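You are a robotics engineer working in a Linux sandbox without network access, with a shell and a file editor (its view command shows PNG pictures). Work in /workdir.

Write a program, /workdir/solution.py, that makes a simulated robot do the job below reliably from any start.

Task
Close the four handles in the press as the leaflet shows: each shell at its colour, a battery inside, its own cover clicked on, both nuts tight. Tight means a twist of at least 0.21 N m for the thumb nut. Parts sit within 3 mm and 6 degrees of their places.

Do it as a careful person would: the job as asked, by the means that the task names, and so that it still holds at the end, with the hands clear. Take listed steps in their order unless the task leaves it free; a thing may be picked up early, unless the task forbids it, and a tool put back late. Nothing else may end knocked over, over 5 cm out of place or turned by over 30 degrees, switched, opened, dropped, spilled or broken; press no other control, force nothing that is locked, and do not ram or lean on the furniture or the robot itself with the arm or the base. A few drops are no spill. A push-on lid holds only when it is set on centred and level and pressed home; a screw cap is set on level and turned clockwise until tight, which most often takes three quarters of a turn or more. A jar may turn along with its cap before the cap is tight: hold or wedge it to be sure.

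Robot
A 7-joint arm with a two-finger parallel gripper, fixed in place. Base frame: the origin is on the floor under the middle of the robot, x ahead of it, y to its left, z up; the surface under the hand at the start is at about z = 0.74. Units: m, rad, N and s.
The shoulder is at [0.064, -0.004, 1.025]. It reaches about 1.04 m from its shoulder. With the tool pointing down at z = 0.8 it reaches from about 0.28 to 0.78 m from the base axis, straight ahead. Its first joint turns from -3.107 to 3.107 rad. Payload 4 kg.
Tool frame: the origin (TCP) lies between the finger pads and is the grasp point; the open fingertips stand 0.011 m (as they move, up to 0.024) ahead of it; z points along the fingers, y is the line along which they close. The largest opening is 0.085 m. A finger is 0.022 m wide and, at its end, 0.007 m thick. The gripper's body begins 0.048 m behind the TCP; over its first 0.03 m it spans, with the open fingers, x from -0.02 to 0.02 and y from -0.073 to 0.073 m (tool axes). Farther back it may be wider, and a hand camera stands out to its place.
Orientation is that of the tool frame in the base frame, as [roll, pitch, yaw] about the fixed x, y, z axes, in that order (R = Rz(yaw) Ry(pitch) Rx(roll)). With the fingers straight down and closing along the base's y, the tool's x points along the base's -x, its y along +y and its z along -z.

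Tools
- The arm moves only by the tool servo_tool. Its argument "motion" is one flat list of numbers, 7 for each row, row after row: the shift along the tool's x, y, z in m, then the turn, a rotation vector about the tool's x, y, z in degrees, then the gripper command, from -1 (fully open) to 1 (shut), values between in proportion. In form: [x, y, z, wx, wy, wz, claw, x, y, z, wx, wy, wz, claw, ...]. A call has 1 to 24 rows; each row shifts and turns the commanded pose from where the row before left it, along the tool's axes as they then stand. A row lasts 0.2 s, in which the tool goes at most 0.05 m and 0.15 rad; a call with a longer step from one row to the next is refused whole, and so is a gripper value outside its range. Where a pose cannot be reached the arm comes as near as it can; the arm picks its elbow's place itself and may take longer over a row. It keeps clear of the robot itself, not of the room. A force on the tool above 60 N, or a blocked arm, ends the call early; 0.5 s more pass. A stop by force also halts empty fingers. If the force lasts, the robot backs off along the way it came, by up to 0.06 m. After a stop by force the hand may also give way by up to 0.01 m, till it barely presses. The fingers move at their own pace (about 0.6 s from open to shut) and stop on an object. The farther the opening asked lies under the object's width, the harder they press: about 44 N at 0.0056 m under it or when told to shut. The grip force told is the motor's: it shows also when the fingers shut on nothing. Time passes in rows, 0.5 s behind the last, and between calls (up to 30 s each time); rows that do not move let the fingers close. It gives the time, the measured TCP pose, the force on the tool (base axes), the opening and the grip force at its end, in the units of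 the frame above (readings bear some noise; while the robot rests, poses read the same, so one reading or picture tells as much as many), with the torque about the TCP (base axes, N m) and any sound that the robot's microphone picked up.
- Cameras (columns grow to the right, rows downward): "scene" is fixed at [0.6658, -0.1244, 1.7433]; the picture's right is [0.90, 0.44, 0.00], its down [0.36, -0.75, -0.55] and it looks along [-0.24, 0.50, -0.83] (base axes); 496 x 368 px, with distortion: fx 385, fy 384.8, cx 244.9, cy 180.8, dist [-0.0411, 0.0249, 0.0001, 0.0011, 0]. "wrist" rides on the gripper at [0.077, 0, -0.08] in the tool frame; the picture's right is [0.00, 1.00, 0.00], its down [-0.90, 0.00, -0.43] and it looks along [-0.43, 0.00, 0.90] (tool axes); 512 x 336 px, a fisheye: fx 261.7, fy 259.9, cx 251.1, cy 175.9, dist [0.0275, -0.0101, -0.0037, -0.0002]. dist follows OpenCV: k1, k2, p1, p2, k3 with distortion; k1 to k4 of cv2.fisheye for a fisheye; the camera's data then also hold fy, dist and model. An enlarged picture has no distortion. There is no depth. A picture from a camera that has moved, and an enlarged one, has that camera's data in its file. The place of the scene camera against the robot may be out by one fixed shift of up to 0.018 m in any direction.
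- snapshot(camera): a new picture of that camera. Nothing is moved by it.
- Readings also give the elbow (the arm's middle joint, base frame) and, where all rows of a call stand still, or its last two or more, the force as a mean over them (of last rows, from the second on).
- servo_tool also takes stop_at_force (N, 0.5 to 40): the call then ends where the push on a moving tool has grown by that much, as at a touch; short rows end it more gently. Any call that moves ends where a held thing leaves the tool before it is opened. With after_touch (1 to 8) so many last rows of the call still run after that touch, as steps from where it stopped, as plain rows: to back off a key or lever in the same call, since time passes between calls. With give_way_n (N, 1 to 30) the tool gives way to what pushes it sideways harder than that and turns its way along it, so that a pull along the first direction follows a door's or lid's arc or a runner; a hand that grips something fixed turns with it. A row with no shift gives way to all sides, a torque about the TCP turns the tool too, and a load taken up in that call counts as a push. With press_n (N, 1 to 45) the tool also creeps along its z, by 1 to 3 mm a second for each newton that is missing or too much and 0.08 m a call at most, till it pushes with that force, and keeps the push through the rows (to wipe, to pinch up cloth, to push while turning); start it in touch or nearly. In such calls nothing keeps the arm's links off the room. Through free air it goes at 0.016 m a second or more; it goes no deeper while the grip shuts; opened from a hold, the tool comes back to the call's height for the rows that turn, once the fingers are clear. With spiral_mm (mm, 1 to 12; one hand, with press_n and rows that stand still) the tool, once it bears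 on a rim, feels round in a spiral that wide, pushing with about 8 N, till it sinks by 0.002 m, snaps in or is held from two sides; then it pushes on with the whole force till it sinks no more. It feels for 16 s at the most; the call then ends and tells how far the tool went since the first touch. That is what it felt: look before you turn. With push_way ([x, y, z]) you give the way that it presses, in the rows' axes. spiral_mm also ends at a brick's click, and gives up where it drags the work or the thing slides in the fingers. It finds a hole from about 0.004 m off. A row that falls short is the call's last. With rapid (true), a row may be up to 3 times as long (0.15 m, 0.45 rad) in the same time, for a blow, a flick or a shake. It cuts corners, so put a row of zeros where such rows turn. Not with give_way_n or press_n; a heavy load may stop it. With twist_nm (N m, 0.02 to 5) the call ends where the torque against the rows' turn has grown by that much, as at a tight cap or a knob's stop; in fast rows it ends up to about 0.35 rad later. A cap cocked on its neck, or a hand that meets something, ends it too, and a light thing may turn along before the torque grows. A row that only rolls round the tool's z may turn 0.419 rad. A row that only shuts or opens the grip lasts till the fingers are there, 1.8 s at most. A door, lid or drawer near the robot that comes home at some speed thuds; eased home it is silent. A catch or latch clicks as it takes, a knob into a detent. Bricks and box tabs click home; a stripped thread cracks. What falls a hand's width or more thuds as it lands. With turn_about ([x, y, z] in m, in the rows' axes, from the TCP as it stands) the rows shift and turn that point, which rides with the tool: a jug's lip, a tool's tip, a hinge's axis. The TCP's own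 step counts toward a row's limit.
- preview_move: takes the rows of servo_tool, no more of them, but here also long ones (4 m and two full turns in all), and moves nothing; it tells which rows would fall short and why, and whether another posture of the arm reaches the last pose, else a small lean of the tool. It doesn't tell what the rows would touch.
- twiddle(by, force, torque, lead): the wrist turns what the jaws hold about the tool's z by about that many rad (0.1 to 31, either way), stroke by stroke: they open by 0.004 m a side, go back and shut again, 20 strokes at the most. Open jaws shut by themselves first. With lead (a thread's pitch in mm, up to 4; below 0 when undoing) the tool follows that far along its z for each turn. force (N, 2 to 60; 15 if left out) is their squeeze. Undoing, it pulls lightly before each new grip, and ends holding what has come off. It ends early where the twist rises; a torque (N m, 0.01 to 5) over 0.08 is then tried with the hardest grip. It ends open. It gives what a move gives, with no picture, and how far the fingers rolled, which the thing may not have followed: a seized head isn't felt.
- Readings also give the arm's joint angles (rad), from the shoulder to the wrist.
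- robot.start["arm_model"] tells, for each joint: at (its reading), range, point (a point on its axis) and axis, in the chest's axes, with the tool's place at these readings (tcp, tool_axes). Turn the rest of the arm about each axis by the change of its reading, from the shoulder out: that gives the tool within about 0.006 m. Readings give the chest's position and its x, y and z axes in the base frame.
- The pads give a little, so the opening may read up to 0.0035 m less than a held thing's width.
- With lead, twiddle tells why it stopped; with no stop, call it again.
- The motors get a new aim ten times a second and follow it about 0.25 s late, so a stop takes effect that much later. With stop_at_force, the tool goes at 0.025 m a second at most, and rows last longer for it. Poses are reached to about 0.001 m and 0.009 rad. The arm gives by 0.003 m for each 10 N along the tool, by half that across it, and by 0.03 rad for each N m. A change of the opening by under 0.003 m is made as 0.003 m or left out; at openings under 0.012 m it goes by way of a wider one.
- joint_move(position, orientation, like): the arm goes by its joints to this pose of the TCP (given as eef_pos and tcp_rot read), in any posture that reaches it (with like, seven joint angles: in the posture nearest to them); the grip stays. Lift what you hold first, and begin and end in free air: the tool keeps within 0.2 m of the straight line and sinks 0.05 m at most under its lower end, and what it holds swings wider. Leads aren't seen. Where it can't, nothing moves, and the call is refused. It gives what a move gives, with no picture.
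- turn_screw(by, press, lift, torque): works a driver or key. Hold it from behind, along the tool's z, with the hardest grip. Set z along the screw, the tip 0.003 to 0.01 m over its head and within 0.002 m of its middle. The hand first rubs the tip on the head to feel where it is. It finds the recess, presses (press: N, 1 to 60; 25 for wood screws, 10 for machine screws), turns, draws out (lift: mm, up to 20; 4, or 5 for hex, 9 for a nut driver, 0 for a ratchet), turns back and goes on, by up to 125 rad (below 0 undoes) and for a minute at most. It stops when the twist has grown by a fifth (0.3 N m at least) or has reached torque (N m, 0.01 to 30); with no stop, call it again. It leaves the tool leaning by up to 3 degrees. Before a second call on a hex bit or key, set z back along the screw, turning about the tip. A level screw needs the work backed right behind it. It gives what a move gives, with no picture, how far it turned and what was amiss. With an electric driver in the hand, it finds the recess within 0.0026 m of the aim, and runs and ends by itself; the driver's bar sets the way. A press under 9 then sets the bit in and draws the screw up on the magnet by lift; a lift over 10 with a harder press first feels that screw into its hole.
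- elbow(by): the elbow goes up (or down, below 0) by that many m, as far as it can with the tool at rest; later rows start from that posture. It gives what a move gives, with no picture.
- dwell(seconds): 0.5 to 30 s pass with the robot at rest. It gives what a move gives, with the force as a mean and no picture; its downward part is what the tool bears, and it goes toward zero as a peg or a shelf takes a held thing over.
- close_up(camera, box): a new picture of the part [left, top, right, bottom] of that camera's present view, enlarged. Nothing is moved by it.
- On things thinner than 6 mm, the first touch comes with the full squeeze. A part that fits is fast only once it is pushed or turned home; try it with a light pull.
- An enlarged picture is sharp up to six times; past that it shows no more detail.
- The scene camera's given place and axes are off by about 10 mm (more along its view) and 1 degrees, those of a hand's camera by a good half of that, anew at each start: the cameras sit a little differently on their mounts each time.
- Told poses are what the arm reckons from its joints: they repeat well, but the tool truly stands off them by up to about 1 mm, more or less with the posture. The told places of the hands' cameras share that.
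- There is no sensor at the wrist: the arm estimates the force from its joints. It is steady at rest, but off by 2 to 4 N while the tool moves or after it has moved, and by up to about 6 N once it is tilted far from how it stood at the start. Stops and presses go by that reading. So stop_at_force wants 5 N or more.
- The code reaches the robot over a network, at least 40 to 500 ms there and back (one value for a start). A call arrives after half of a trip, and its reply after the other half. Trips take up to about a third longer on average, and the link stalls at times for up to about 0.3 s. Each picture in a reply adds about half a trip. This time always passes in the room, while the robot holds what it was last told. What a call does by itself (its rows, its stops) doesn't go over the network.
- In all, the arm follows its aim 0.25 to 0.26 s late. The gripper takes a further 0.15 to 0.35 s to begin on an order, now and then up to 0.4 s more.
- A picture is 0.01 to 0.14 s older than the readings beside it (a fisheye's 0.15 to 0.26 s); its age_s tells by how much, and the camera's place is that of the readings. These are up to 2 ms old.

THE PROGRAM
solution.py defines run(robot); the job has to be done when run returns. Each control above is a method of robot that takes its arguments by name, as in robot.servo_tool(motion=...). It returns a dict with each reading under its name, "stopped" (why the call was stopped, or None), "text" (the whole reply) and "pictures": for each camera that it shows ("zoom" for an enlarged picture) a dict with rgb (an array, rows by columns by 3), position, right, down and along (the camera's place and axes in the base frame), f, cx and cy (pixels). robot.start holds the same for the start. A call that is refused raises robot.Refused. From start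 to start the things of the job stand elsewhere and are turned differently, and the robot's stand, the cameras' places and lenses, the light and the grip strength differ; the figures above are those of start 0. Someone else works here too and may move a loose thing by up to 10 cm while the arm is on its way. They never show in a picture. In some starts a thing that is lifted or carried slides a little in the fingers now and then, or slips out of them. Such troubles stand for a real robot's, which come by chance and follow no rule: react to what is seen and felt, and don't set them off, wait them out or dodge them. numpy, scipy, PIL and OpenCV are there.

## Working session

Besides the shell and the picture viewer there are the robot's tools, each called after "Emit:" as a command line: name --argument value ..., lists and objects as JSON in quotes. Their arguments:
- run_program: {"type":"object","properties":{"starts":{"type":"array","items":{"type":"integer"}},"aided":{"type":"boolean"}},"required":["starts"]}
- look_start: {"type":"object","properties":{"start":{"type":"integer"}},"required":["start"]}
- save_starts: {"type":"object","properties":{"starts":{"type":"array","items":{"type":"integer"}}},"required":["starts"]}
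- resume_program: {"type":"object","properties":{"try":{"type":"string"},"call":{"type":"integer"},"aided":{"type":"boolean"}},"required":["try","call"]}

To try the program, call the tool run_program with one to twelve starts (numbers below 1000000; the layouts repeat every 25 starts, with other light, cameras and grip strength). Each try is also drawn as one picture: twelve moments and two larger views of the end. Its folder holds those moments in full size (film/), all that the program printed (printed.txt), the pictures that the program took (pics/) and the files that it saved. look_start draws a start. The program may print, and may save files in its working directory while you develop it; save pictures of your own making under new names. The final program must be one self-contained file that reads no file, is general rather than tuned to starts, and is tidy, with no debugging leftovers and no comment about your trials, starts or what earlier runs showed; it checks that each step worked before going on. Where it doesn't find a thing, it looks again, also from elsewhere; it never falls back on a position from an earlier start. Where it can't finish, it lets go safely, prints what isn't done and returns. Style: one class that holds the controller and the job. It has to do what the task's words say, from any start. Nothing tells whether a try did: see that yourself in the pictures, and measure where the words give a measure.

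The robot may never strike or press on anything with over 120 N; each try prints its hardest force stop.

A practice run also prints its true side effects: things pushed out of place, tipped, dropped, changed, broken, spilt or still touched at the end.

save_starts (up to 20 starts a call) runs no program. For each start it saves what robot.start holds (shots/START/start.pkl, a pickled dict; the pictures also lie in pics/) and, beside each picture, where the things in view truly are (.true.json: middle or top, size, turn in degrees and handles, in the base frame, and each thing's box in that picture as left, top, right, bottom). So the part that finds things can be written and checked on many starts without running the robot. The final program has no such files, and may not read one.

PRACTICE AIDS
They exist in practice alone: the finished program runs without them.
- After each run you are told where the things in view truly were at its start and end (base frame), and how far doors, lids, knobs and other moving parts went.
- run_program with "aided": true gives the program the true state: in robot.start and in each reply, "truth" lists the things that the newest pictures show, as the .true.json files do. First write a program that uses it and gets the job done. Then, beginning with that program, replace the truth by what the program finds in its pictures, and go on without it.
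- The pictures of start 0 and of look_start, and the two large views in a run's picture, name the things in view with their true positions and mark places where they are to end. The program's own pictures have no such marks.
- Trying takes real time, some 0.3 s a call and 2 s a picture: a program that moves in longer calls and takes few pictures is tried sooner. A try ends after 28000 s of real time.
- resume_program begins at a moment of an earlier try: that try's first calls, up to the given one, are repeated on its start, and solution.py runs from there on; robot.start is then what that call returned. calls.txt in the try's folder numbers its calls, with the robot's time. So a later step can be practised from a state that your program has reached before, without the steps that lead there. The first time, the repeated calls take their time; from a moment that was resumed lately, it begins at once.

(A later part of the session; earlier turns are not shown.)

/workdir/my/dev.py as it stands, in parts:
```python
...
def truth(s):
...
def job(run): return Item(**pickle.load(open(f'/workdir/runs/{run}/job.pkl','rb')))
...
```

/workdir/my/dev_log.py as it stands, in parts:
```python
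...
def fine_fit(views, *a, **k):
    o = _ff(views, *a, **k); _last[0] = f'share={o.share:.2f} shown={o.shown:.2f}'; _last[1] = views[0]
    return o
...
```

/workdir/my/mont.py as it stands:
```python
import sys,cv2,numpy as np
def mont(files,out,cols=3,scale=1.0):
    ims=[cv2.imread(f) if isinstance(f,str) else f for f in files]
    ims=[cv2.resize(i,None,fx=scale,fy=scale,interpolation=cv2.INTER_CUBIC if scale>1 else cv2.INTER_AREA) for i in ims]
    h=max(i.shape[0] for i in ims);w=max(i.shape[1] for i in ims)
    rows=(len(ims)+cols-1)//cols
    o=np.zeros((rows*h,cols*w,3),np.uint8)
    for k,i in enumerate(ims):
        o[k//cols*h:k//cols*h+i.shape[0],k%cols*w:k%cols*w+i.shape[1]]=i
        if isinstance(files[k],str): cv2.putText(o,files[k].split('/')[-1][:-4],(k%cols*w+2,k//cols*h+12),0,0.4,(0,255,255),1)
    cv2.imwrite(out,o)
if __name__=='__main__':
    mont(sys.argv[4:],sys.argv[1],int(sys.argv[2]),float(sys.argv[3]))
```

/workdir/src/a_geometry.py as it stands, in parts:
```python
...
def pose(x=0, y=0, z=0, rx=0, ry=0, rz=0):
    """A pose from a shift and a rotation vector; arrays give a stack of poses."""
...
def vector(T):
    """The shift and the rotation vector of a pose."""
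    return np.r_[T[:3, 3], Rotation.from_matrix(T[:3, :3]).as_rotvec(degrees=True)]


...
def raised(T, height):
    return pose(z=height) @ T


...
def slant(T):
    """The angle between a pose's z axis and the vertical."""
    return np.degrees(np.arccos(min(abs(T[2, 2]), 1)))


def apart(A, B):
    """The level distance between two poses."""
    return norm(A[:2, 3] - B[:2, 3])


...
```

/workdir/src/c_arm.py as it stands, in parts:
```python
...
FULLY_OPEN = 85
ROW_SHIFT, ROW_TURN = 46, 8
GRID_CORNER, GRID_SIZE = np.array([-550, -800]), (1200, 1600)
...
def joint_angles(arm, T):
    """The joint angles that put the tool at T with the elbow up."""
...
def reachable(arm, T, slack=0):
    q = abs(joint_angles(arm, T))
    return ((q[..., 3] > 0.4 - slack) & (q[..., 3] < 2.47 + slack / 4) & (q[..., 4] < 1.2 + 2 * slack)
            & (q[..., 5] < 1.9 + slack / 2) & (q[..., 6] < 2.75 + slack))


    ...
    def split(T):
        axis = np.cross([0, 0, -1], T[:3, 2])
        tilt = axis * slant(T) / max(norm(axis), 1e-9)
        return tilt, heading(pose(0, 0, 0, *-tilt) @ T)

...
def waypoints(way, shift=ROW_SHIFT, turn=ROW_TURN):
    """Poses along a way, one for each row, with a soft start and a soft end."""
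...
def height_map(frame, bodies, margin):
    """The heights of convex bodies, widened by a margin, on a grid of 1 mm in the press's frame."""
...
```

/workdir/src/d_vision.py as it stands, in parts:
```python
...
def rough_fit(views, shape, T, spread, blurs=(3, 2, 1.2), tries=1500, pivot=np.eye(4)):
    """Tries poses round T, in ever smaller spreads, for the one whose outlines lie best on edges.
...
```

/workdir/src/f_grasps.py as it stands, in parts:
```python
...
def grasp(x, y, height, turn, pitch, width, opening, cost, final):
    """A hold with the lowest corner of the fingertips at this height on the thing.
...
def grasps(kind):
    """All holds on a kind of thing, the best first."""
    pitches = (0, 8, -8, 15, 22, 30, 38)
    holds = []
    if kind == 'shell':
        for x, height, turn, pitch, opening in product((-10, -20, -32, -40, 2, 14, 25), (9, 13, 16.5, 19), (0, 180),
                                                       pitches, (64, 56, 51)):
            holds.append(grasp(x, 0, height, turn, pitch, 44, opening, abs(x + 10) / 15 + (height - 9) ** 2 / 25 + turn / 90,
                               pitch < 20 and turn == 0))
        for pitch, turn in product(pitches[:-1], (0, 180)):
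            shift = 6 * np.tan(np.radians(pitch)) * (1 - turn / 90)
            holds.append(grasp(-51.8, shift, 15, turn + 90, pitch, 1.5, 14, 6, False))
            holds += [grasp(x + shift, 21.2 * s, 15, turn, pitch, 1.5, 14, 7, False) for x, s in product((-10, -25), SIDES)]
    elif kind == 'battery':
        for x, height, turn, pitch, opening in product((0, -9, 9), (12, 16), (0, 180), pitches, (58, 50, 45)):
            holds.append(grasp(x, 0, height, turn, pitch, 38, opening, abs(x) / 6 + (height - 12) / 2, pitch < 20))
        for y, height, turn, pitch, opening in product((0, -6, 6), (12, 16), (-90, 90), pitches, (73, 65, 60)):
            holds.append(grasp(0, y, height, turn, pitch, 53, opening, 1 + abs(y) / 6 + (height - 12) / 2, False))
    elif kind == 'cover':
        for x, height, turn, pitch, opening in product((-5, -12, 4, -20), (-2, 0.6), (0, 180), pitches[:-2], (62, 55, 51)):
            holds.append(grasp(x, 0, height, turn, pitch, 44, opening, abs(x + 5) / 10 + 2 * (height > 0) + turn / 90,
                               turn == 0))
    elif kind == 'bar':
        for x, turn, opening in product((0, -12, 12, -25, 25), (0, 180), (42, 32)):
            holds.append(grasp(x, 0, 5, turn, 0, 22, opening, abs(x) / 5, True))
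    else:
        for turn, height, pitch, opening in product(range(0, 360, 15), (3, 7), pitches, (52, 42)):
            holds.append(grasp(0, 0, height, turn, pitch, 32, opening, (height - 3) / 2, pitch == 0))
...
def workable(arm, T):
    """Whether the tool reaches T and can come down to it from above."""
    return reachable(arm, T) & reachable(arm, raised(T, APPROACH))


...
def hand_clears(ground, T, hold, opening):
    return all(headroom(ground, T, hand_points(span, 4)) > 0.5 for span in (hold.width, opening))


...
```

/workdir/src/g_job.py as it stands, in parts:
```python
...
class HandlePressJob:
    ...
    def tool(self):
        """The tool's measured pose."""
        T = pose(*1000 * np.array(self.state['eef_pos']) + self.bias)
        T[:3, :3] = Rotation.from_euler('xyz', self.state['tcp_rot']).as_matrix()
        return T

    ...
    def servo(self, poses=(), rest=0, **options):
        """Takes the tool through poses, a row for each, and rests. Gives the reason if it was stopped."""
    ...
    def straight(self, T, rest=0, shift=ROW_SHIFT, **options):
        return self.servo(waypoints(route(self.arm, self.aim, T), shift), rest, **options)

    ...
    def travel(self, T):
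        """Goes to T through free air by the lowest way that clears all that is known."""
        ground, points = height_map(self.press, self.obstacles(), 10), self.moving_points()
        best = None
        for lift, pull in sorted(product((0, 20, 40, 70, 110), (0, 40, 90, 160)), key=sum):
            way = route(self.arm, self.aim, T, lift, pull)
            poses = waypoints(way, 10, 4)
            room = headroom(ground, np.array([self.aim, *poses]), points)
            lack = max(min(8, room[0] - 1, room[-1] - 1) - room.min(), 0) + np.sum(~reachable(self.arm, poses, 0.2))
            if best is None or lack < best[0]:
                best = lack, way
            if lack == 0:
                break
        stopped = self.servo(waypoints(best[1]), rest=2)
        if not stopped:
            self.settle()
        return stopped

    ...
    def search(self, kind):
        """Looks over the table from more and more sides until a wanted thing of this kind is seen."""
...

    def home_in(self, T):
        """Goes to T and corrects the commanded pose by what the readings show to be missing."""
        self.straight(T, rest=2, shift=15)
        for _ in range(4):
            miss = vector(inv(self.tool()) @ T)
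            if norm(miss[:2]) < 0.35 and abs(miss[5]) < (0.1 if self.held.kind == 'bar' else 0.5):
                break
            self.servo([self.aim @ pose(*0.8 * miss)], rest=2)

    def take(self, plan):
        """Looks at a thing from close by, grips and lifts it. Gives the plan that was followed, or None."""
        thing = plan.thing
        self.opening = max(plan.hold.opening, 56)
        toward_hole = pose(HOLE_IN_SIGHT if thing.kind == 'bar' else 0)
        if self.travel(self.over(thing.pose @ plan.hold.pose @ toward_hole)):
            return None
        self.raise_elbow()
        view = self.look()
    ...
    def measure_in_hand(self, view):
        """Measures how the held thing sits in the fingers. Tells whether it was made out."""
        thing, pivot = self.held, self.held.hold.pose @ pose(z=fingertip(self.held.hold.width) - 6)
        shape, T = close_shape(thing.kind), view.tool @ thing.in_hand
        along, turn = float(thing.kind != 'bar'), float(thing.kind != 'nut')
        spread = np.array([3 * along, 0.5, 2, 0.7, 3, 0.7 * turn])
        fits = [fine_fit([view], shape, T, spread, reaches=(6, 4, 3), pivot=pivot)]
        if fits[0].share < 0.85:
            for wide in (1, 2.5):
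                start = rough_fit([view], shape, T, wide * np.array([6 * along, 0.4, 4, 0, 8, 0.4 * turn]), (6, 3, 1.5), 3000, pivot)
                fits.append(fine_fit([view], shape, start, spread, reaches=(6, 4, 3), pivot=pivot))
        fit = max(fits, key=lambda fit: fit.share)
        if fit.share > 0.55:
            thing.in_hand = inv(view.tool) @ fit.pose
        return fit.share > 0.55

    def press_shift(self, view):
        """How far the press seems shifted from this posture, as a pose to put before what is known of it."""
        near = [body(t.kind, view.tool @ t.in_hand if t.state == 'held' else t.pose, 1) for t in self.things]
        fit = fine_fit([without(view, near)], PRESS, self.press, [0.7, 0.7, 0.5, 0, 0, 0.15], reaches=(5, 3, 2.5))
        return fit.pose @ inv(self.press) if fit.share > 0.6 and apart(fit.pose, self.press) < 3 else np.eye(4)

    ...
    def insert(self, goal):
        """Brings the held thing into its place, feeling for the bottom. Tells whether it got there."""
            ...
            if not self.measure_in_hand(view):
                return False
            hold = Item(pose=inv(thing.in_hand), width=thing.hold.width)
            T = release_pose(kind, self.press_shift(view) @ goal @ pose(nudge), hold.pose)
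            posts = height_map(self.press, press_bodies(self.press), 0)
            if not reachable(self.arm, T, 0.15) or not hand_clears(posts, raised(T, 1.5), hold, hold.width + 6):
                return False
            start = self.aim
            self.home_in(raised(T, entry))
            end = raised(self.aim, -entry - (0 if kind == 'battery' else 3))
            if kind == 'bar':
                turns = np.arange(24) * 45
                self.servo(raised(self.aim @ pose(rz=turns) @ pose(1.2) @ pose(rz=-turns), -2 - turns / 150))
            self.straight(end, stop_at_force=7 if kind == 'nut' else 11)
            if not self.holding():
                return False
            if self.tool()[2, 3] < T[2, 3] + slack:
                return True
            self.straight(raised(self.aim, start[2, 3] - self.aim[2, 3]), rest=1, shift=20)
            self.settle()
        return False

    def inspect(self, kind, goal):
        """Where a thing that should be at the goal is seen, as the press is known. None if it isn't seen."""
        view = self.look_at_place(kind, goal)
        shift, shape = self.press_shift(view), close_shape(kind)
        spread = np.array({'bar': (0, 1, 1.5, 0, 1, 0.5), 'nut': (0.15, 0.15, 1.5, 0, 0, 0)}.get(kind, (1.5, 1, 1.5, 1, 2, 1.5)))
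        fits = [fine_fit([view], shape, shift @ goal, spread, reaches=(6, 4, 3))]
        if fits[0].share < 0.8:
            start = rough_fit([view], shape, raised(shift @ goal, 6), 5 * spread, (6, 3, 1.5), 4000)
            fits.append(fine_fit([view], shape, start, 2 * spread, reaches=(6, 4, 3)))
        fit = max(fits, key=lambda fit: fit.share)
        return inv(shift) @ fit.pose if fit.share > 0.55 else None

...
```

```bash
cd /workdir; grep -h "inspect battery" runs/011_start*/log.txt | awk '{$2="";print}' | cut -c1-110 | head -60; grep -h press_shift runs/011_start*/log.txt | sed 's/.*\[//; s/\]//' | python3 -c "
import sys,numpy as np
a=np.array([[float(x) for x in l.split()] for l in sys.stdin]);print(len(a),a.mean(0).round(2),a.std(0).round(2),np.percentile(abs(a),[50,90,99,100],axis=0).round(2))"
```

```text
101  inspect battery [-0.3 -1.1 -0.1 0.2 0.3 -0.4] share=1.00 shown=1.00 (0.1s)
116  inspect battery [-1.6 0.6 0.1 -0.4 -0.1 -0.1] share=1.00 shown=1.00 (0.1s)
131  inspect battery [ 0.8 0.4 -0. -0.1 -0.2 -0.4] share=1.00 shown=1.00 (0.1s)
150  inspect battery [-2.8 0.5 0. -0.1 0.1 -0. ] share=1.00 shown=1.00 (0.2s)
104  inspect battery [ 0.7 0. -0. -0. 0.1 0.4] share=1.00 shown=1.00 (0.1s)
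133  inspect battery [ 1.9 -0.7 0.3 0. 0.1 1.1] share=1.00 shown=1.00 (0.2s)
160  inspect battery [ 1.2 -0.3 0. -0.1 0.1 1.3] share=1.00 shown=1.00 (0.1s)
175  inspect battery [ 0.4 0. 0.1 -0. -0. 0.6] share=1.00 shown=1.00 (0.1s)
112  inspect battery [-0.1 0.8 0.1 -0.2 0.2 -0.1] share=1.00 shown=1.00 (0.1s)
129  inspect battery [-2.7 0. 0.2 0.2 0.1 -0.3] share=1.00 shown=1.00 (0.1s)
143  inspect battery [ 1. -0. 0.1 0.1 0.1 -0.1] share=1.00 shown=1.00 (0.1s)
172  inspect battery [-0.5 0. 0. -0.1 -0.1 -0.3] share=1.00 shown=1.00 (0.1s)
100  inspect battery [-2.3 -0.1 0.1 -0.4 -0.1 -1. ] share=1.00 shown=1.00 (0.2s)
116  inspect battery [-0.5 0.8 0.1 -0.1 -0.1 -1. ] share=1.00 shown=1.00 (0.1s)
130  inspect battery [-2.3 0.4 0.3 -0.2 -0.2 0.5] share=1.00 shown=1.00 (0.1s)
144  inspect battery [-0.9 -0.3 0.1 0. -0.1 -2.1] share=1.00 shown=1.00 (0.1s)
93  inspect battery [-2.2 -0.2 0.1 0. -0.2 0.1] share=1.00 shown=1.00 (0.1s)
112  inspect battery [-2.3 0.8 -0.2 0. 4.5 1. ] share=0.82 shown=1.00 (0.1s)
107  inspect battery [ 1.8 1.4 0.1 -0.1 -0.1 0.3] share=1.00 shown=1.00 (0.1s)
122  inspect battery [-1.5 -0.5 0.2 -0. 0.1 0.9] share=1.00 shown=1.00 (0.1s)
139  inspect battery [ 2.4 0.3 0.2 0.5 -0.1 2.1] share=1.00 shown=1.00 (0.2s)
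155  inspect battery [-0.5 0.2 -0. -0. -0. -0.5] share=1.00 shown=1.00 (0.1s)
102  inspect battery [ 0.2 -0.3 0.1 -0. 0.1 0. ] share=1.00 shown=1.00 (0.1s)
119  inspect battery [-3. -0.2 0.2 -0.1 -0. 0.2] share=1.00 shown=1.00 (0.1s)
356 [-0.16 -0.11  0.12  0.    0.    0.  ] [0.22 0.18 0.25 0.   0.   0.04] [[0.2  0.1  0.2  0.   0.   0.  ]
 [0.4  0.35 0.5  0.   0.   0.  ]
 [0.74 0.5  0.7  0.   0.   0.1 ]
 [1.9  0.6  1.1  0.   0.   0.5 ]]
```

```bash
cd /workdir; for r in 6 8; do grep "inspect battery" runs/011_start$r/log.txt | head -4; done; python3 - <<'E'
import sys; sys.path.insert(0,'my')
from dev import *
fs=[]
for r in ('011_start6','011_start8','011_start4'):
    ns=[int(l.split()[0]) for l in open(f'runs/{r}/log.txt') if 'inspect battery' in l][:4]
    fs+=[f'runs/{r}/o_{n:03d}_seat.jpg' for n in ns if os.path.exists(f'runs/{r}/o_{n:03d}_seat.jpg')][:3]
print(fs); mont(fs,'/tmp/m.png',3,0.8)
E
```

```text
  93  203.4     inspect battery [-2.2 -0.2  0.1  0.  -0.2  0.1] share=1.00 shown=1.00 (0.1s)
 112  235.7     inspect battery [-2.3  0.8 -0.2  0.   4.5  1. ] share=0.82 shown=1.00 (0.1s)
 102  209.0     inspect battery [ 0.2 -0.3  0.1 -0.   0.1  0. ] share=1.00 shown=1.00 (0.1s)
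 119  233.8     inspect battery [-3.  -0.2  0.2 -0.1 -0.   0.2] share=1.00 shown=1.00 (0.1s)
['runs/011_start6/o_093_seat.jpg', 'runs/011_start6/o_112_seat.jpg', 'runs/011_start8/o_102_seat.jpg', 'runs/011_start8/o_119_seat.jpg', 'runs/011_start4/o_112_seat.jpg', 'runs/011_start4/o_129_seat.jpg', 'runs/011_start4/o_143_seat.jpg']
```

View /tmp/m.png

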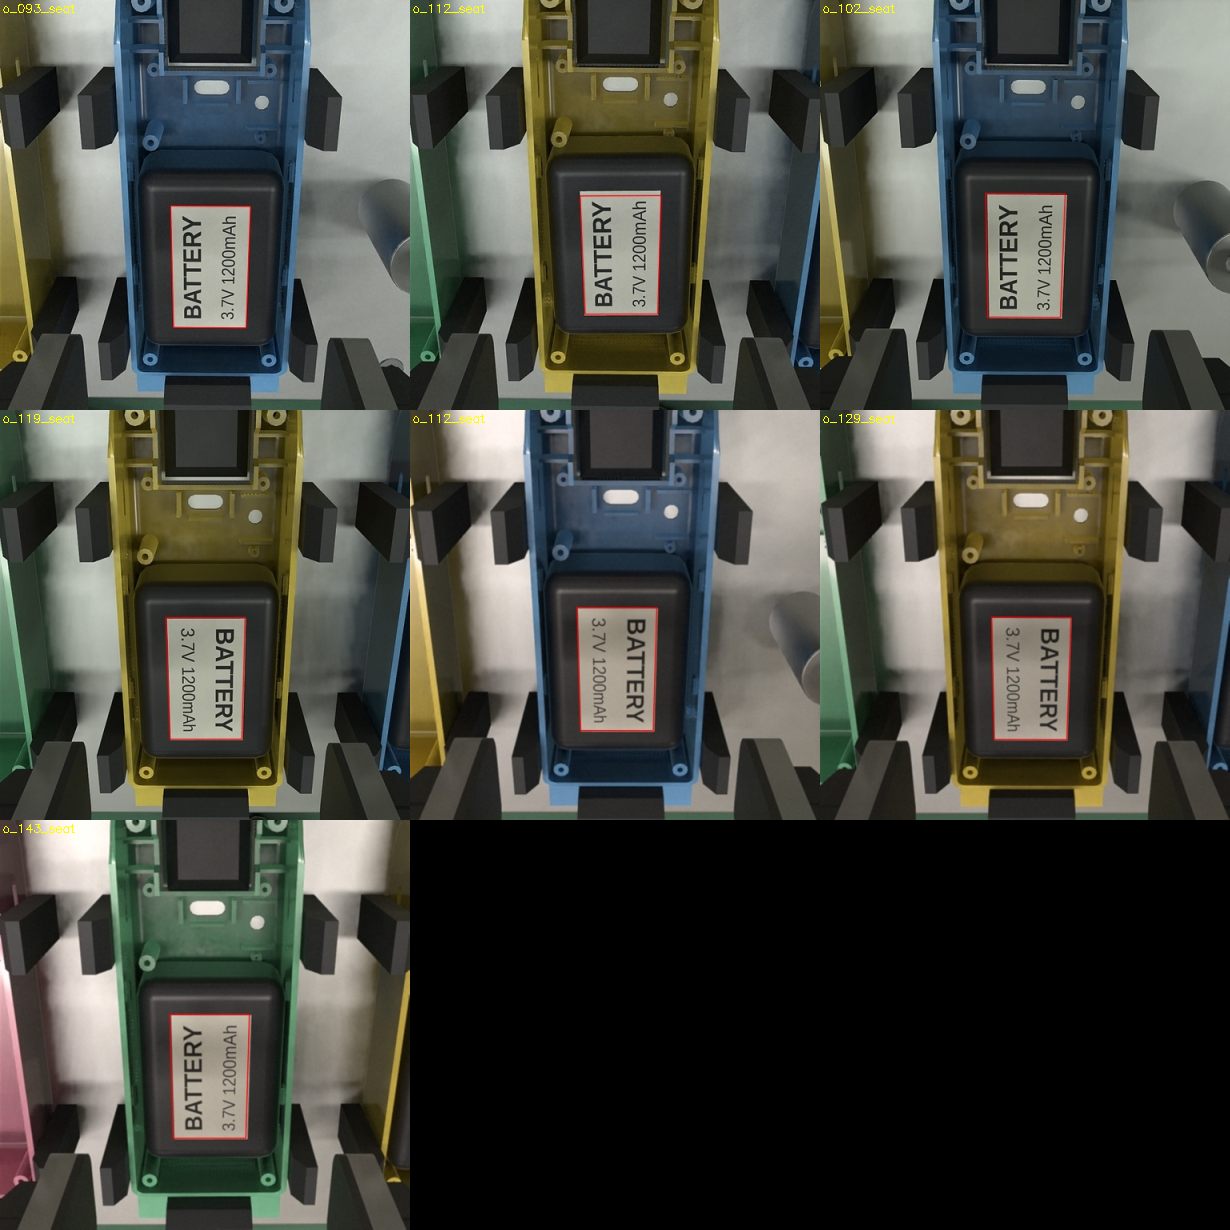

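```bash
cd /workdir; python3 - <<'E'
import re,glob
for r in (1,3,4,5,7,8):
    L=open(f'runs/011_start{r}/log.txt').read().split('\n')
    for i,l in enumerate(L):
        if 'inspect battery' in l:
            j=max(k for k in range(i) if '< take plan' in L[k])
            hold=re.search(r'hold=\[(.*?)\] h=(\d+)',L[j]).groups()
            ih=[re.search(r'vs plan \[(.*?)\]',x).group(1) for x in L[j:i] if 'in_hand' in x][-1]
            ps=[re.search(r'\[(.*?)\]',x).group(1) for x in L[j:i] if 'press_shift' in x]
            sv=[re.search(r'\} \[(.*?)\]',x).group(1) for x in L[j:i] if 'stop_at_force' in x][-1]
            f=lambda s,n=6:' '.join(s.split()[:n])
            print(r,l.split()[0],'| hold',f(hold[0]),hold[1],'| ih',f(ih),'| ps',f(ps[0],1),f(ps[-1],1),'| tool',f(sv,3),'| res',f(re.search(r'\[(.*?)\]',l).group(1),2))
E
my/lg 011_start4 118 129
```

```text
1 101 | hold 0. 0. 34.5 -0. 0. 0. 12 | ih -0.1 -0.3 -3. 0. 0.4 -0.1 | ps -0. 0.1 | tool -8.3 -104.4 51. | res -0.3 -1.1
1 116 | hold 0. 0. 34.5 -0. 0. 0. 12 | ih -0.9 -0.4 0.5 -0.1 0.3 0.1 | ps 0.2 -0.1 | tool -8.7 -34.3 51.2 | res -1.6 0.6
1 131 | hold -0. -0. 34.5 -0. -0. 180. 12 | ih 0.2 0.3 0.2 0.1 0.3 -0.2 | ps 0. 0.1 | tool -7.1 35.7 51.8 | res 0.8 0.4
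1 150 | hold 0. 0. 34.5 -0. 0. 0. 12 | ih -0.2 -0.4 0.4 0.4 -0.3 0. | ps 0.1 -0.1 | tool -8.6 105.7 50. | res -2.8 0.5
3 104 | hold 0. 0. 34.5 -0. 0. 0. 12 | ih -0.3 -0.4 0.1 -0. 0.1 0.1 | ps 0.1 -0.3 | tool -9.2 -105.3 50.9 | res 0.7 0.
3 133 | hold -0. -0. 34.5 -0. -0. 180. 12 | ih -0.6 0.2 -0.4 0.1 -0.1 0.1 | ps -0.1 -0.2 | tool -9.6 -35.2 50.5 | res 1.9 -0.7
3 160 | hold 0. 0. 34.5 -0. 0. 0. 12 | ih 0.3 0.1 -3. 0. -0. 0. | ps -0. -0.1 | tool -8.3 35. 50.4 | res 1.2 -0.3
3 175 | hold -0. -0. 38.5 -0. -0. 180. 16 | ih 0.4 0.1 -0.9 0.1 -0.1 -0.3 | ps -0.1 -0.3 | tool -8.6 104.9 50.4 | res 0.4 0.
4 112 | hold 0. 0. 34.5 -0. 0. 0. 12 | ih -1.2 -0. 0.3 0.1 0.2 0. | ps -0.3 -0.1 | tool -7.6 -104.9 50.6 | res -0.1 0.8
4 129 | hold 0. 0. 34.5 -0. 0. 0. 12 | ih -0.3 -0.1 0.2 -0.1 0.2 -0. | ps -0.1 -0.2 | tool -8.9 -35.2 50.4 | res -2.7 0.
4 143 | hold 0. 0. 34.5 -0. 0. 0. 12 | ih -0.1 -0.2 0.3 0.1 0.2 -0.2 | ps -0.3 -0.1 | tool -9.4 34.2 50.4 | res 1. -0.
4 172 | hold -0. -0. 34.5 -0. -0. 180. 12 | ih -0.4 0.1 0. 0.2 -0. -0.2 | ps 0. -0.1 | tool -8.9 104.5 51. | res -0.5 0.
5 100 | hold 0. 0. 34.5 -0. 0. 0. 12 | ih -0.2 -0.4 1.1 0.2 0.3 0.3 | ps -0.1 -0.2 | tool -8.1 -105. 50.6 | res -2.3 -0.1
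5 116 | hold 0. 0. 34.5 -0. 0. 0. 12 | ih -0.6 -0.4 0.3 -0.2 0.3 -0. | ps -0.4 -0.2 | tool -8. -35.4 50.5 | res -0.5 0.8
5 130 | hold 0. 0. 34.5 -0. 0. 0. 12 | ih -0.3 0.1 0.5 0.1 0.1 0. | ps -0.2 -0.3 | tool -8.2 35. 50.9 | res -2.3 0.4
5 144 | hold 0. 0. 34.5 -0. 0. 0. 12 | ih -0.9 -0.1 0.1 0.1 0.1 -0.5 | ps 0. -0.2 | tool -8.8 105. 50.9 | res -0.9 -0.3
7 107 | hold 0. 0. 34.5 -0. 0. 0. 12 | ih -0. -0.1 0.1 0.1 -0.2 0. | ps 0.1 -0.3 | tool -9.1 -105.3 50.5 | res 1.8 1.4
7 122 | hold 0. 0. 34.5 -0. 0. 0. 12 | ih -0.7 -0.3 -0.5 -0. -0.2 0. | ps -0.3 -0. | tool -7.8 -34.8 50.6 | res -1.5 -0.5
7 139 | hold 0. 0. 34.5 -0. 0. 0. 12 | ih -0. 0.1 0.4 -0. -0.1 0.1 | ps -0.4 -0.2 | tool -9.5 34.5 51.2 | res 2.4 0.3
7 155 | hold -0. -0. 34.5 -0. -0. 180. 12 | ih -0.2 -0.2 0.6 -0.1 -0.1 0. | ps -0.2 -0.2 | tool -9.3 104.4 51.1 | res -0.5 0.2
8 102 | hold 0. 0. 34.5 -0. 0. 0. 12 | ih -0.1 -0. -0.3 0.2 0. -0.3 | ps -0.2 -0.2 | tool -8.9 -104.4 50.6 | res 0.2 -0.3
8 119 | hold 0. 0. 34.5 -0. 0. 0. 12 | ih -0.1 -0.3 -0.2 0.1 -0.2 -0. | ps -1.8 -0.2 | tool -10. -35.3 50.4 | res -3. -0.2
 118 247.0 . servo 4 [117.6 -4.6 55.7 0. -0. 45.1] w=38.1 F=[ 0.2 -0.1 -1.7] q3=0.23 q7=0.79
 118 247.0 > insert [ -8.9 -34.8 1.6 0. 0. 0. ]
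 119 249.6 . servo 10 [ -9.1 -34.2 80.9 -0.1 0.1 0. ] w=38.1 F=[ 0. 0.2 -0.8] q3=0.41 q7=0.21
 120 249.6 in_hand True change [-0.2 -0.1 0. -0.1 0.2 -0. ] vs plan [-0.3 -0.1 0.2 -0.1 0.2 -0. ] share=1.00 shown=1.00 (0.0s)
 120 249.6 press_shift [-0.1 -0.1 0.2 0. 0. 0. ]
 121 251.4 . servo 5 [ -8.7 -34.4 69.2 0.2 -0.2 0.1] w=38.1 F=[-1.3 0.3 0.3] q3=0.40 q7=0.22
 122 252.6 . servo 3 [ -8.7 -34.4 69.2 0.2 -0.2 0.1] w=38.1 F=[-1.4 0.4 0.3] q3=0.40 q7=0.22
 123 253.8 . servo 3 [ -8.7 -34.4 68.8 0.2 -0.2 0.1] w=38.1 F=[-1.5 0.4 0.4] q3=0.40 q7=0.22
 124 255.0 . servo 3 [ -8.9 -34.9 68.5 -0.1 0.2 -0.5] w=38.1 F=[-0.7 0.4 0.5] q3=0.41 q7=0.21
 125 256.1 . servo 3 [ -9.2 -35.3 69. -0.2 -0.5 -0. ] w=38.1 F=[-0.1 1.1 0.3] q3=0.41 q7=0.22
 126 257.4 . servo 2 {'stop_at_force': 11} [ -8.9 -35.2 50.4 -0.2 -0.4 0.1] w=38.1 F=[-0.7 0.5 0.5] q3=0.39 q7=0.22
 126 257.4 < insert True (0.2s)
 127 258.8 . servo 3 [ -9.1 -35. 50.9 -0.2 -0.5 0.1] w=45.9 F=[-0.6 0.7 0.8] q3=0.39 q7=0.22
 128 260.6 . servo 6 [ -8.7 -35.2 96.3 -0.2 -0.5 -0. ] w=45.9 F=[-0.4 -0.2 -0.2] q3=0.43 q7=0.21
 129 260.6 press_shift [-0.2 -0.1 -0.1 0. 0. 0. ]
 129 260.6 inspect battery [-2.7 0. 0.2 0.2 0.1 -0.3] share=1.00 shown=1.00 (0.1s)
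 129 260.6 < sits True (0.1s)
 129 260.6 > fit_one plan(<black battery loose [-182.6 -222.8 -13.6 0. 0. 24.1]> hold=[ 0. 0. 34.5 -0. 0. 0. ] h=12 open=58 goal=True cost=0.2)
```

```bash
cd /workdir; cat my/t6.py; tail -22 runs/011_start9/log.txt | cut -c1-170; python3 my/mont.py /tmp/m.png 2 1.3 shots/9/pics/000_scene.png $(ls runs/011_start9/pics/*wrist.png | sed -n 8p)
```

```text
# offline planning over the known layouts
from dev import *
import random
for s in map(int,sys.argv[1:]):
    st=pickle.load(open(f'shots/{s}/start.pkl','rb'));j=HandlePressJob(Item(start=st));TR=truth(s)
    try:
        P,M,Lf,_=pickle.load(open(glob.glob(f'runs/*_start{s}/cal.pkl')[-1],'rb'))
    except Exception:
        v=make_view(st['pictures']['scene']);P=find_press(v,pose(400,100,754),650)
        # correct the scene camera by the parts
        d=[]
        for t in TR:
            if t.kind=='cover':
                T=rough_fit([v],KINDS['cover'].shape,raised(t.pose,P[2,3]-753.6),np.array([25,25,0,0,0,2]),(2,1,0.7),1500);d.append(T[:3,3]-t.pose[:3,3])
        P=pose(*-np.median(d,0))@P;Lf=P@pose(165,0,-13.6)
    P[2,3]=753.6;Lf[2,3]=740
    j.press=P;j.leaflet=Lf;j.fixtures=press_bodies(P)+leaflet_bodies(Lf);j.table=[moved(P,PLATE),moved(Lf,LEAFLET[:2])]
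    j.nests=[Item(colour=c,y=y,shell=P@pose(0,y)@SHELL_IN_NEST) for c,y in zip(HUES,NEST_Y)]
    for t in TR: j.take_note(Item(kind=t.kind,colour=t.name.split()[0] if t.kind in('shell','cover') else 'black',pose=t.pose,blur=1,state='loose',spoilt=[]))
    print('==',s,len(j.things))
    for kind in KINDS:
        for _ in range(12):
            if not j.wanted(kind): break
            t0=time.time();p=min((j.plan(t) for t in j.wanted(kind)),key=lambda p:p.cost)
            if p.cost==np.inf: print('   NO HOLD',kind);break
            t=p.thing;h=p.hold;tipp=moved(h.pose,[[0,0,fingertip(h.width)]])[0]
            msg='  %-7s %-6s cost %4.1f xy %5.1f %5.1f h %4.1f turn %4.0f pitch %2.0f w %2.0f open %2.0f r %3.0f'%(kind,t.colour,p.cost,tipp[0],tipp[1],h.height,heading(h.pose),slant(h.pose),h.width,h.opening,norm(t.pose[:2,3]-[60,0]))
            if p.goal is None:
                t.state='held';t.hold=h;t.in_hand=inv(h.pose);sp=j.free_spot(t);t.state='loose'
                if sp is None: print(msg,'NO SPOT');break
                t.pose=sp;msg+=' STAGE %s'%vector(inv(P)@sp)[[0,1,5]].round()
            else:
                t.pose=p.goal;t.state='placed'
            if p.cost>1.5 or p.goal is None: print(msg,'%.1fs'%(time.time()-t0))
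  66  146.8       press_shift [-0.1 -0.   0.3  0.   0.   0. ]
  66  146.8     inspect shell [ 0.1 -0.4  0.5 -0.   0.3  0.1] share=0.88 shown=1.00 (0.1s)
  66  146.8   < sits True (0.1s)
  66  146.8 < fit_one None (5.9s)
  66  146.8 < plan noplan (0.1s)
  67  149.4 . servo 9  [-147.4   -6.8  201.2    0.2  -15.    14.4] w=85.3 F=[-2.6  0.2  0.1] q3=0.28 q7=0.12
  67  149.4 press [377.1 477.  752.9   0.    0.   45. ] mount [ -1.2  -2.4 -17.2   0.2   0.6   0. ] bias [-1.3 -0.4 -0.4]
  67  149.4 <blue shell placed [   8.1 -105.     0.5   -0.     0.3    0.1]>
  67  149.4 <yellow shell loose [160.7 326.5 -13.6   0.    0.  159.4]>
  67  149.4 <green shell placed [ 8.9 35.3  0.6  0.   0.2  0. ]>
  67  149.4 <pink shell placed [  8.8 104.6   0.5   0.    0.3   0.1]>
  67  149.4 <black battery loose [-125.6  111.2  -13.6    0.     0.     0.7]>
  67  149.4 <black nut loose [115.6 424.6 -13.6   0.    0.  -45. ]>
  67  149.4 <black battery loose [119.2 -41.2 -13.6   0.    0.   85.3]>
  67  149.4 <green cover loose [  55.8 -298.4   -0.7    0.     0.    -2.2]>
  67  149.4 <blue cover loose [  58.1 -223.1   -0.7    0.     0.    -1.3]>
  67  149.4 <pink cover loose [ -88.3 -293.9   -0.7    0.     0.    -2.2]>
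  67  149.4 <yellow cover loose [ -85.7 -217.3   -0.7    0.     0.    -2.2]>
  67  149.4 <black nut loose [  63.8 -420.6  -13.6    0.     0.   -45. ]>
  67  149.4 <black battery loose [-137.1   23.   -13.6    0.     0.    -7.2]>
  67  149.4 <black battery loose [-132.9  -76.5  -13.6    0.     0.    93. ]>
  67  149.4 <red bar loose [-210.2  -53.7  -13.7    0.     0.    90.5]>
```

View /tmp/m.png

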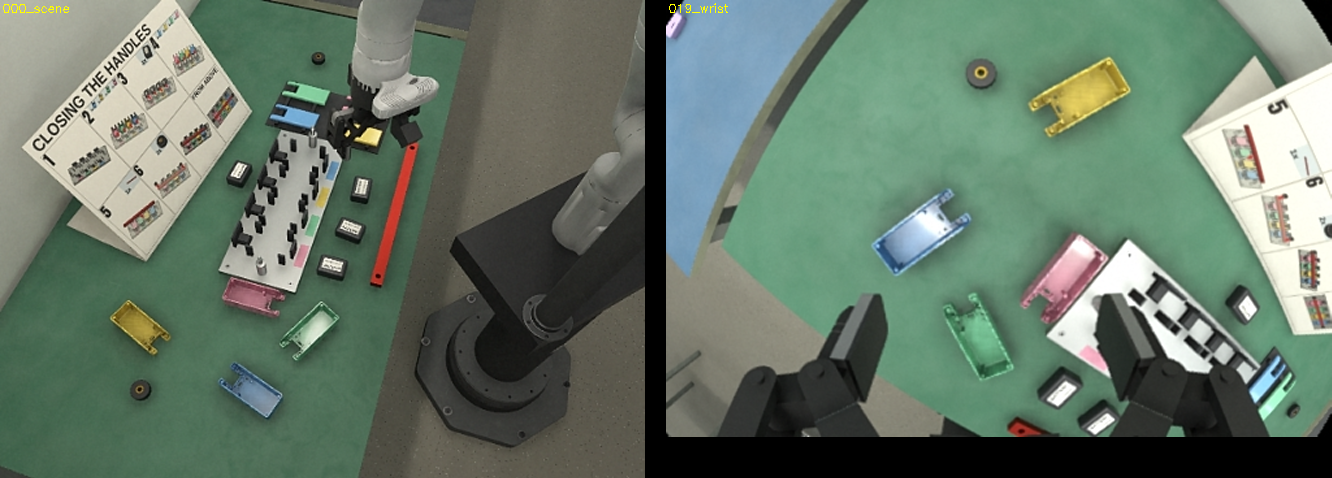

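```bash
cd /workdir; cat > my/t8.py <<'E'
from dev import *
J=job('011_start9');t=[t for t in J.things if t.colour=='yellow' and t.kind=='shell'][0]
print(vector(t.pose),J.arm)
for turn in (0,180):
  for x in (-10,14,25):
    for roll in (-20,-10,0,10,20):
        row=[]
        for pitch in (-30,-15,0,15,22,30,38,46,54):
            T=t.pose@pose(x,0,13,rz=turn)@pose(ry=-pitch)@pose(rx=roll)@DOWN@pose(z=-22)
            q=joint_angles(J.arm,T);q2=joint_angles(J.arm,raised(T,60))
            row.append('%4.2f/%4.2f%s'%(q[3],q2[3],'*' if workable(J.arm,T) else ' '))
        if x==14: print(turn,x,'%3d'%roll,*row,'q5..7',q[4:])
for s in range(12):
    print(s,[(t.kind,int(norm(t.pose[:2,3]-[64,0]))) for t in truth(s) if norm(t.pose[:2,3]-[64,0])>740])
E
python3 my/t8.py
```

```text
[ 260.04  821.59  739.24   -0.     -0.   -155.64] namespace(shoulder=array([  60. ,   -0.1, 1024.8]), lengths=array([420.71, 314.39, 309.5 ]))
0 14 -20 0.95/0.94* 0.64/0.59* 0.00/0.00  0.00/0.00  0.00/0.00  0.00/0.00  0.00/0.00  0.00/0.00  0.00/0.00  q5..7 [-0.89  1.94  2.2 ]
0 14 -10 0.64/0.60* 0.00/0.00  0.00/0.00  0.00/0.00  0.00/0.00  0.00/0.00  0.00/0.00  0.00/0.00  0.00/0.00  q5..7 [-0.79  2.06  2.21]
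0 14   0 0.00/0.00  0.00/0.00  0.00/0.00  0.00/0.00  0.00/0.00  0.00/0.00  0.00/0.00  0.00/0.00  0.00/0.00  q5..7 [-0.69  2.17  2.23]
0 14  10 0.00/0.00  0.00/0.00  0.00/0.00  0.00/0.00  0.00/0.00  0.00/0.00  0.00/0.00  0.00/0.00  0.00/0.00  q5..7 [-0.59  2.28  2.27]
0 14  20 0.00/0.00  0.00/0.00  0.00/0.00  0.00/0.00  0.00/0.00  0.00/0.00  0.00/0.00  0.00/0.00  0.00/0.00  q5..7 [-0.46  2.39  2.34]
180 14 -20 0.00/0.00  0.00/0.00  0.00/0.00  0.00/0.00  0.00/0.00  0.00/0.00  0.00/0.00  0.00/0.00  0.00/0.00  q5..7 [ 0.98  1.6  -1.48]
180 14 -10 0.00/0.00  0.00/0.00  0.00/0.00  0.00/0.00  0.00/0.00  0.00/0.00  0.00/0.00  0.00/0.00  0.00/0.00  q5..7 [ 0.96  1.42 -1.47]
180 14   0 0.00/0.00  0.00/0.00  0.00/0.00  0.00/0.00  0.00/0.00  0.00/0.00  0.19/0.14  0.42/0.43* 0.51/0.55* q5..7 [ 1.05  1.07 -1.72]
180 14  10 0.00/0.00  0.00/0.00  0.00/0.00  0.00/0.00  0.40/0.33  0.64/0.60* 0.78/0.77* 0.87/0.88* 0.92/0.95  q5..7 [ 1.31  0.77 -2.05]
180 14  20 0.00/0.00  0.00/0.00  0.00/0.00  0.64/0.59* 0.81/0.78* 0.95/0.94* 1.06/1.06* 1.13/1.14  1.17/1.20  q5..7 [-1.41 -0.59  0.69]
0 [('shell', 826), ('shell', 849), ('nut', 749), ('nut', 855)]
1 [('shell', 758), ('nut', 766)]
2 []
3 [('cover', 749), ('nut', 800), ('nut', 809)]
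4 [('nut', 758)]
5 []
6 [('nut', 741)]
7 [('shell', 779)]
8 [('shell', 778), ('nut', 773)]
9 [('shell', 845), ('nut', 865)]
10 [('shell', 796), ('nut', 787)]
11 []
```

```bash
cd /workdir; python3 - <<'E'
import re
def sub(f,a,b):
    s=open(f).read(); assert s.count(a)==1,(f,a,s.count(a)); open(f,'w').write(s.replace(a,b))
g='src/g_job.py'
s=open(g).read()
i=s.index('    def home_in'); j=s.index('    def take(')
open(g,'w').write(s[:i]+s[j:])
sub(g,'''            self.home_in(raised(T, entry))
            end = raised(self.aim, -entry - (0 if kind == 'battery' else 3))
            if kind == 'bar':
                turns = np.arange(24) * 45
                self.servo(raised(self.aim @ pose(rz=turns) @ pose(1.2) @ pose(rz=-turns), -2 - turns / 150))
            self.straight(end, stop_at_force=7 if kind == 'nut' else 11)
''','''            self.straight(raised(T, entry), rest=2, shift=15)
            self.straight(raised(T, 0 if kind == 'battery' else -3), stop_at_force=7 if kind == 'nut' else 11)
            for _ in range(3):
                if kind == 'bar' and self.tool()[2, 3] > T[2, 3] + slack:
                    self.servo(rest=3, press_n=10, spiral_mm=4)
''')
sub(g,"stopped = self.servo(waypoints(best[1]), rest=2)","stopped = self.servo(waypoints(best[1], CARRY_SHIFT if self.held else ROW_SHIFT), rest=2)")
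sub('src/c_arm.py',"ROW_SHIFT, ROW_TURN = 46, 8","ROW_SHIFT, CARRY_SHIFT, ROW_TURN = 46, 22, 8")
sub('src/c_arm.py',"(q[..., 3] > 0.4 - slack)","(q[..., 3] > 0.35 - slack)")
sub(g,"""        along, turn = float(thing.kind != 'bar'), float(thing.kind != 'nut')
        spread = np.array([3 * along, 0.5, 2, 0.7, 3, 0.7 * turn])
        fits = [fine_fit([view], shape, T, spread, reaches=(6, 4, 3), pivot=pivot)]
        if fits[0].share < 0.85:
            for wide in (1, 2.5):
                start = rough_fit([view], shape, T, wide * np.array([6 * along, 0.4, 4, 0, 8, 0.4 * turn]), (6, 3, 1.5), 3000, pivot)
""","""        free = np.array({'bar': (0, 1, 0, 1, 0, 1), 'nut': (1, 1, 1, 1, 1, 0)}.get(thing.kind, (1,) * 6))
        spread = free * [3, 0.5, 2, 0.7, 3, 0.7]
        fits = [fine_fit([view], shape, T, spread, reaches=(6, 4, 3), pivot=pivot)]
        if fits[0].share < 0.95:
            for wide in (1, 2.5):
                start = rough_fit([view], shape, T, wide * free * [6, 0.4, 4, 0, 8, 0.4], (6, 3, 1.5), 3000, pivot)
""")
sub(g,"fit.share > 0.6 and apart(fit.pose, self.press) < 3 else","fit.share > 0.6 and apart(fit.pose, self.press) < 1.1 else")
sub(g,"""        if fits[0].share < 0.8:
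            start = rough_fit([view], shape, raised(shift @ goal, 6), 5 * spread, (6, 3, 1.5), 4000)
            fits.append(fine_fit([view], shape, start, 2 * spread, reaches=(6, 4, 3)))
""","""        for height, wide in ((0, np.array([3, 2, 0, 0, 0, 2])), (6, 5)):
            if max(fit.share for fit in fits) < (0.95 if kind in ('battery', 'nut') else 0.8):
                start = rough_fit([view], shape, raised(shift @ goal, height), wide * spread, (6, 3, 1.5), 4000)
                fits.append(fine_fit([view], shape, start, 2 * spread, reaches=(6, 4, 3)))
""")
f='src/f_grasps.py'
sub(f,"pitches = (0, 8, -8, 15, 22, 30, 38)","pitches = (0, 8, -8, 15, 22, 30, 38, 46, 52)")
sub(f,"for pitch, turn in product(pitches[:-1], (0, 180)):","for pitch, turn in product(pitches[:7], (0, 180)):")
sub(f,"product((0, -9, 9), (12, 16), (0, 180), pitches, (58, 50, 45)):\n            holds.append(grasp(x, 0, height, turn, pitch, 38, opening, abs(x) / 6 + (height - 12) / 2, pitch < 20))",
      "product((0, -9, 9), (15, 11), (0, 180), pitches, (58, 50, 45)):\n            holds.append(grasp(x, 0, height, turn, pitch, 38, opening, abs(x) / 6 + (15 - height) / 2, pitch < 20))")
sub(f,"pitches[:-2], (62, 55, 51))","pitches[:6], (62, 55, 51))")
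E
cat > my/t9.py <<'E'
from dev import *
J=job('011_start9')
for kind in ('shell','nut','battery','cover'):
  H=grasps(kind);P=np.array([h.pose for h in H]);g=height_map(pose(z=753.6),[],1)
  for r in (780,820,850,870,890):
    row=[]
    for yaw in range(0,360,15):
        T=pose(60+r,0,740,rz=yaw);ok=np.flatnonzero(workable(J.arm,T@P))
        k=next((k for k in ok if hand_clears(g,pose(-r)@T@P[k],H[k],H[k].opening)),None)
        row.append(' --' if k is None else '%2.0f%s'%(slant(P[k]),'p' if H[k].width<5 else ' '))
    print(kind[:5],r,*row)
E
python3 my/t9.py
```

```text
shell 780  8  15  15  15  30  15p 15p 22p 30  22  15  15  15  15  15  22  30  22p 15p 15p 30  15  15  15 
shell 820 15  22  22  30  46  22p 22p 30p 30p 30  22  22  22  22  22  30  30p 30p 22p 22p 46  30  22  22 
shell 850 22  22  30  38  30p 30p 30p 30p 38p 38  30  30  30  30  30  38  38p 30p 30p 30p 30p 38  30  22 
shell 870 30  30  30  46  30p 30p 30p 38p  -- 52  38  30  30  30  38  52   -- 38p 30p 30p 30p 46  30  30 
shell 890 30  30  38  52  38p 30p 38p 38p  -- 52  38  38  38  38  38  52   -- 38p 38p 30p 38p 52  38  30 
nut 780 15  15  15  15  15  15  15  15  15  15  15  15  15  15  15  15  15  15  15  15  15  15  15  15 
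nut 820 22  22  22  22  22  22  22  22  22  22  22  22  22  22  22  22  22  22  22  22  22  22  22  22 
nut 850 30  30  30  30  30  30  30  30  30  30  30  30  30  30  30  30  30  30  30  30  30  30  30  30 
nut 870 30  30  30  30  30  30  30  30  30  30  30  30  30  30  30  30  30  30  30  30  30  30  30  30 
nut 890 38  38  38  38  38  38  38  38  38  38  38  38  38  38  38  38  38  38  38  38  38  38  38  38 
batte 780 15  15  15  22  15  15  15  15  15  22  15  15  15  15  15  22  15  15  15  15  15  22  15  15 
batte 820 22  22  22  30  22  22  22  22  22  30  22  22  22  22  22  30  22  22  22  22  22  30  22  22 
batte 850 30  30  30  38  30  30  30  30  30  38  30  30  30  30  30  38  30  30  30  30  30  38  30  30 
batte 870 30  30  38  46  38  30  30  30  38  46  38  30  30  30  38  46  38  30  30  30  38  46  38  30 
batte 890 38  38  38   -- 38  38  38  38  38   -- 38  38  38  38  38   -- 38  38  38  38  38   -- 38  38 
cover 780 15  15  15  15  30   --  --  -- 30  22  15  15  15  15  15  22  30   --  --  -- 30  15  15  15 
cover 820 22  22  22  30   --  --  --  --  -- 30  22  22  22  22  22  30   --  --  --  --  -- 30  22  22 
cover 850 22  30  30   --  --  --  --  --  --  -- 30  30  30  30  30   --  --  --  --  --  --  -- 30  30 
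cover 870 30  30  30   --  --  --  --  --  --  --  -- 30  30  30   --  --  --  --  --  --  --  -- 30  30 
cover 890 30  30   --  --  --  --  --  --  --  --  --  -- 30   --  --  --  --  --  --  --  --  --  -- 30 
```

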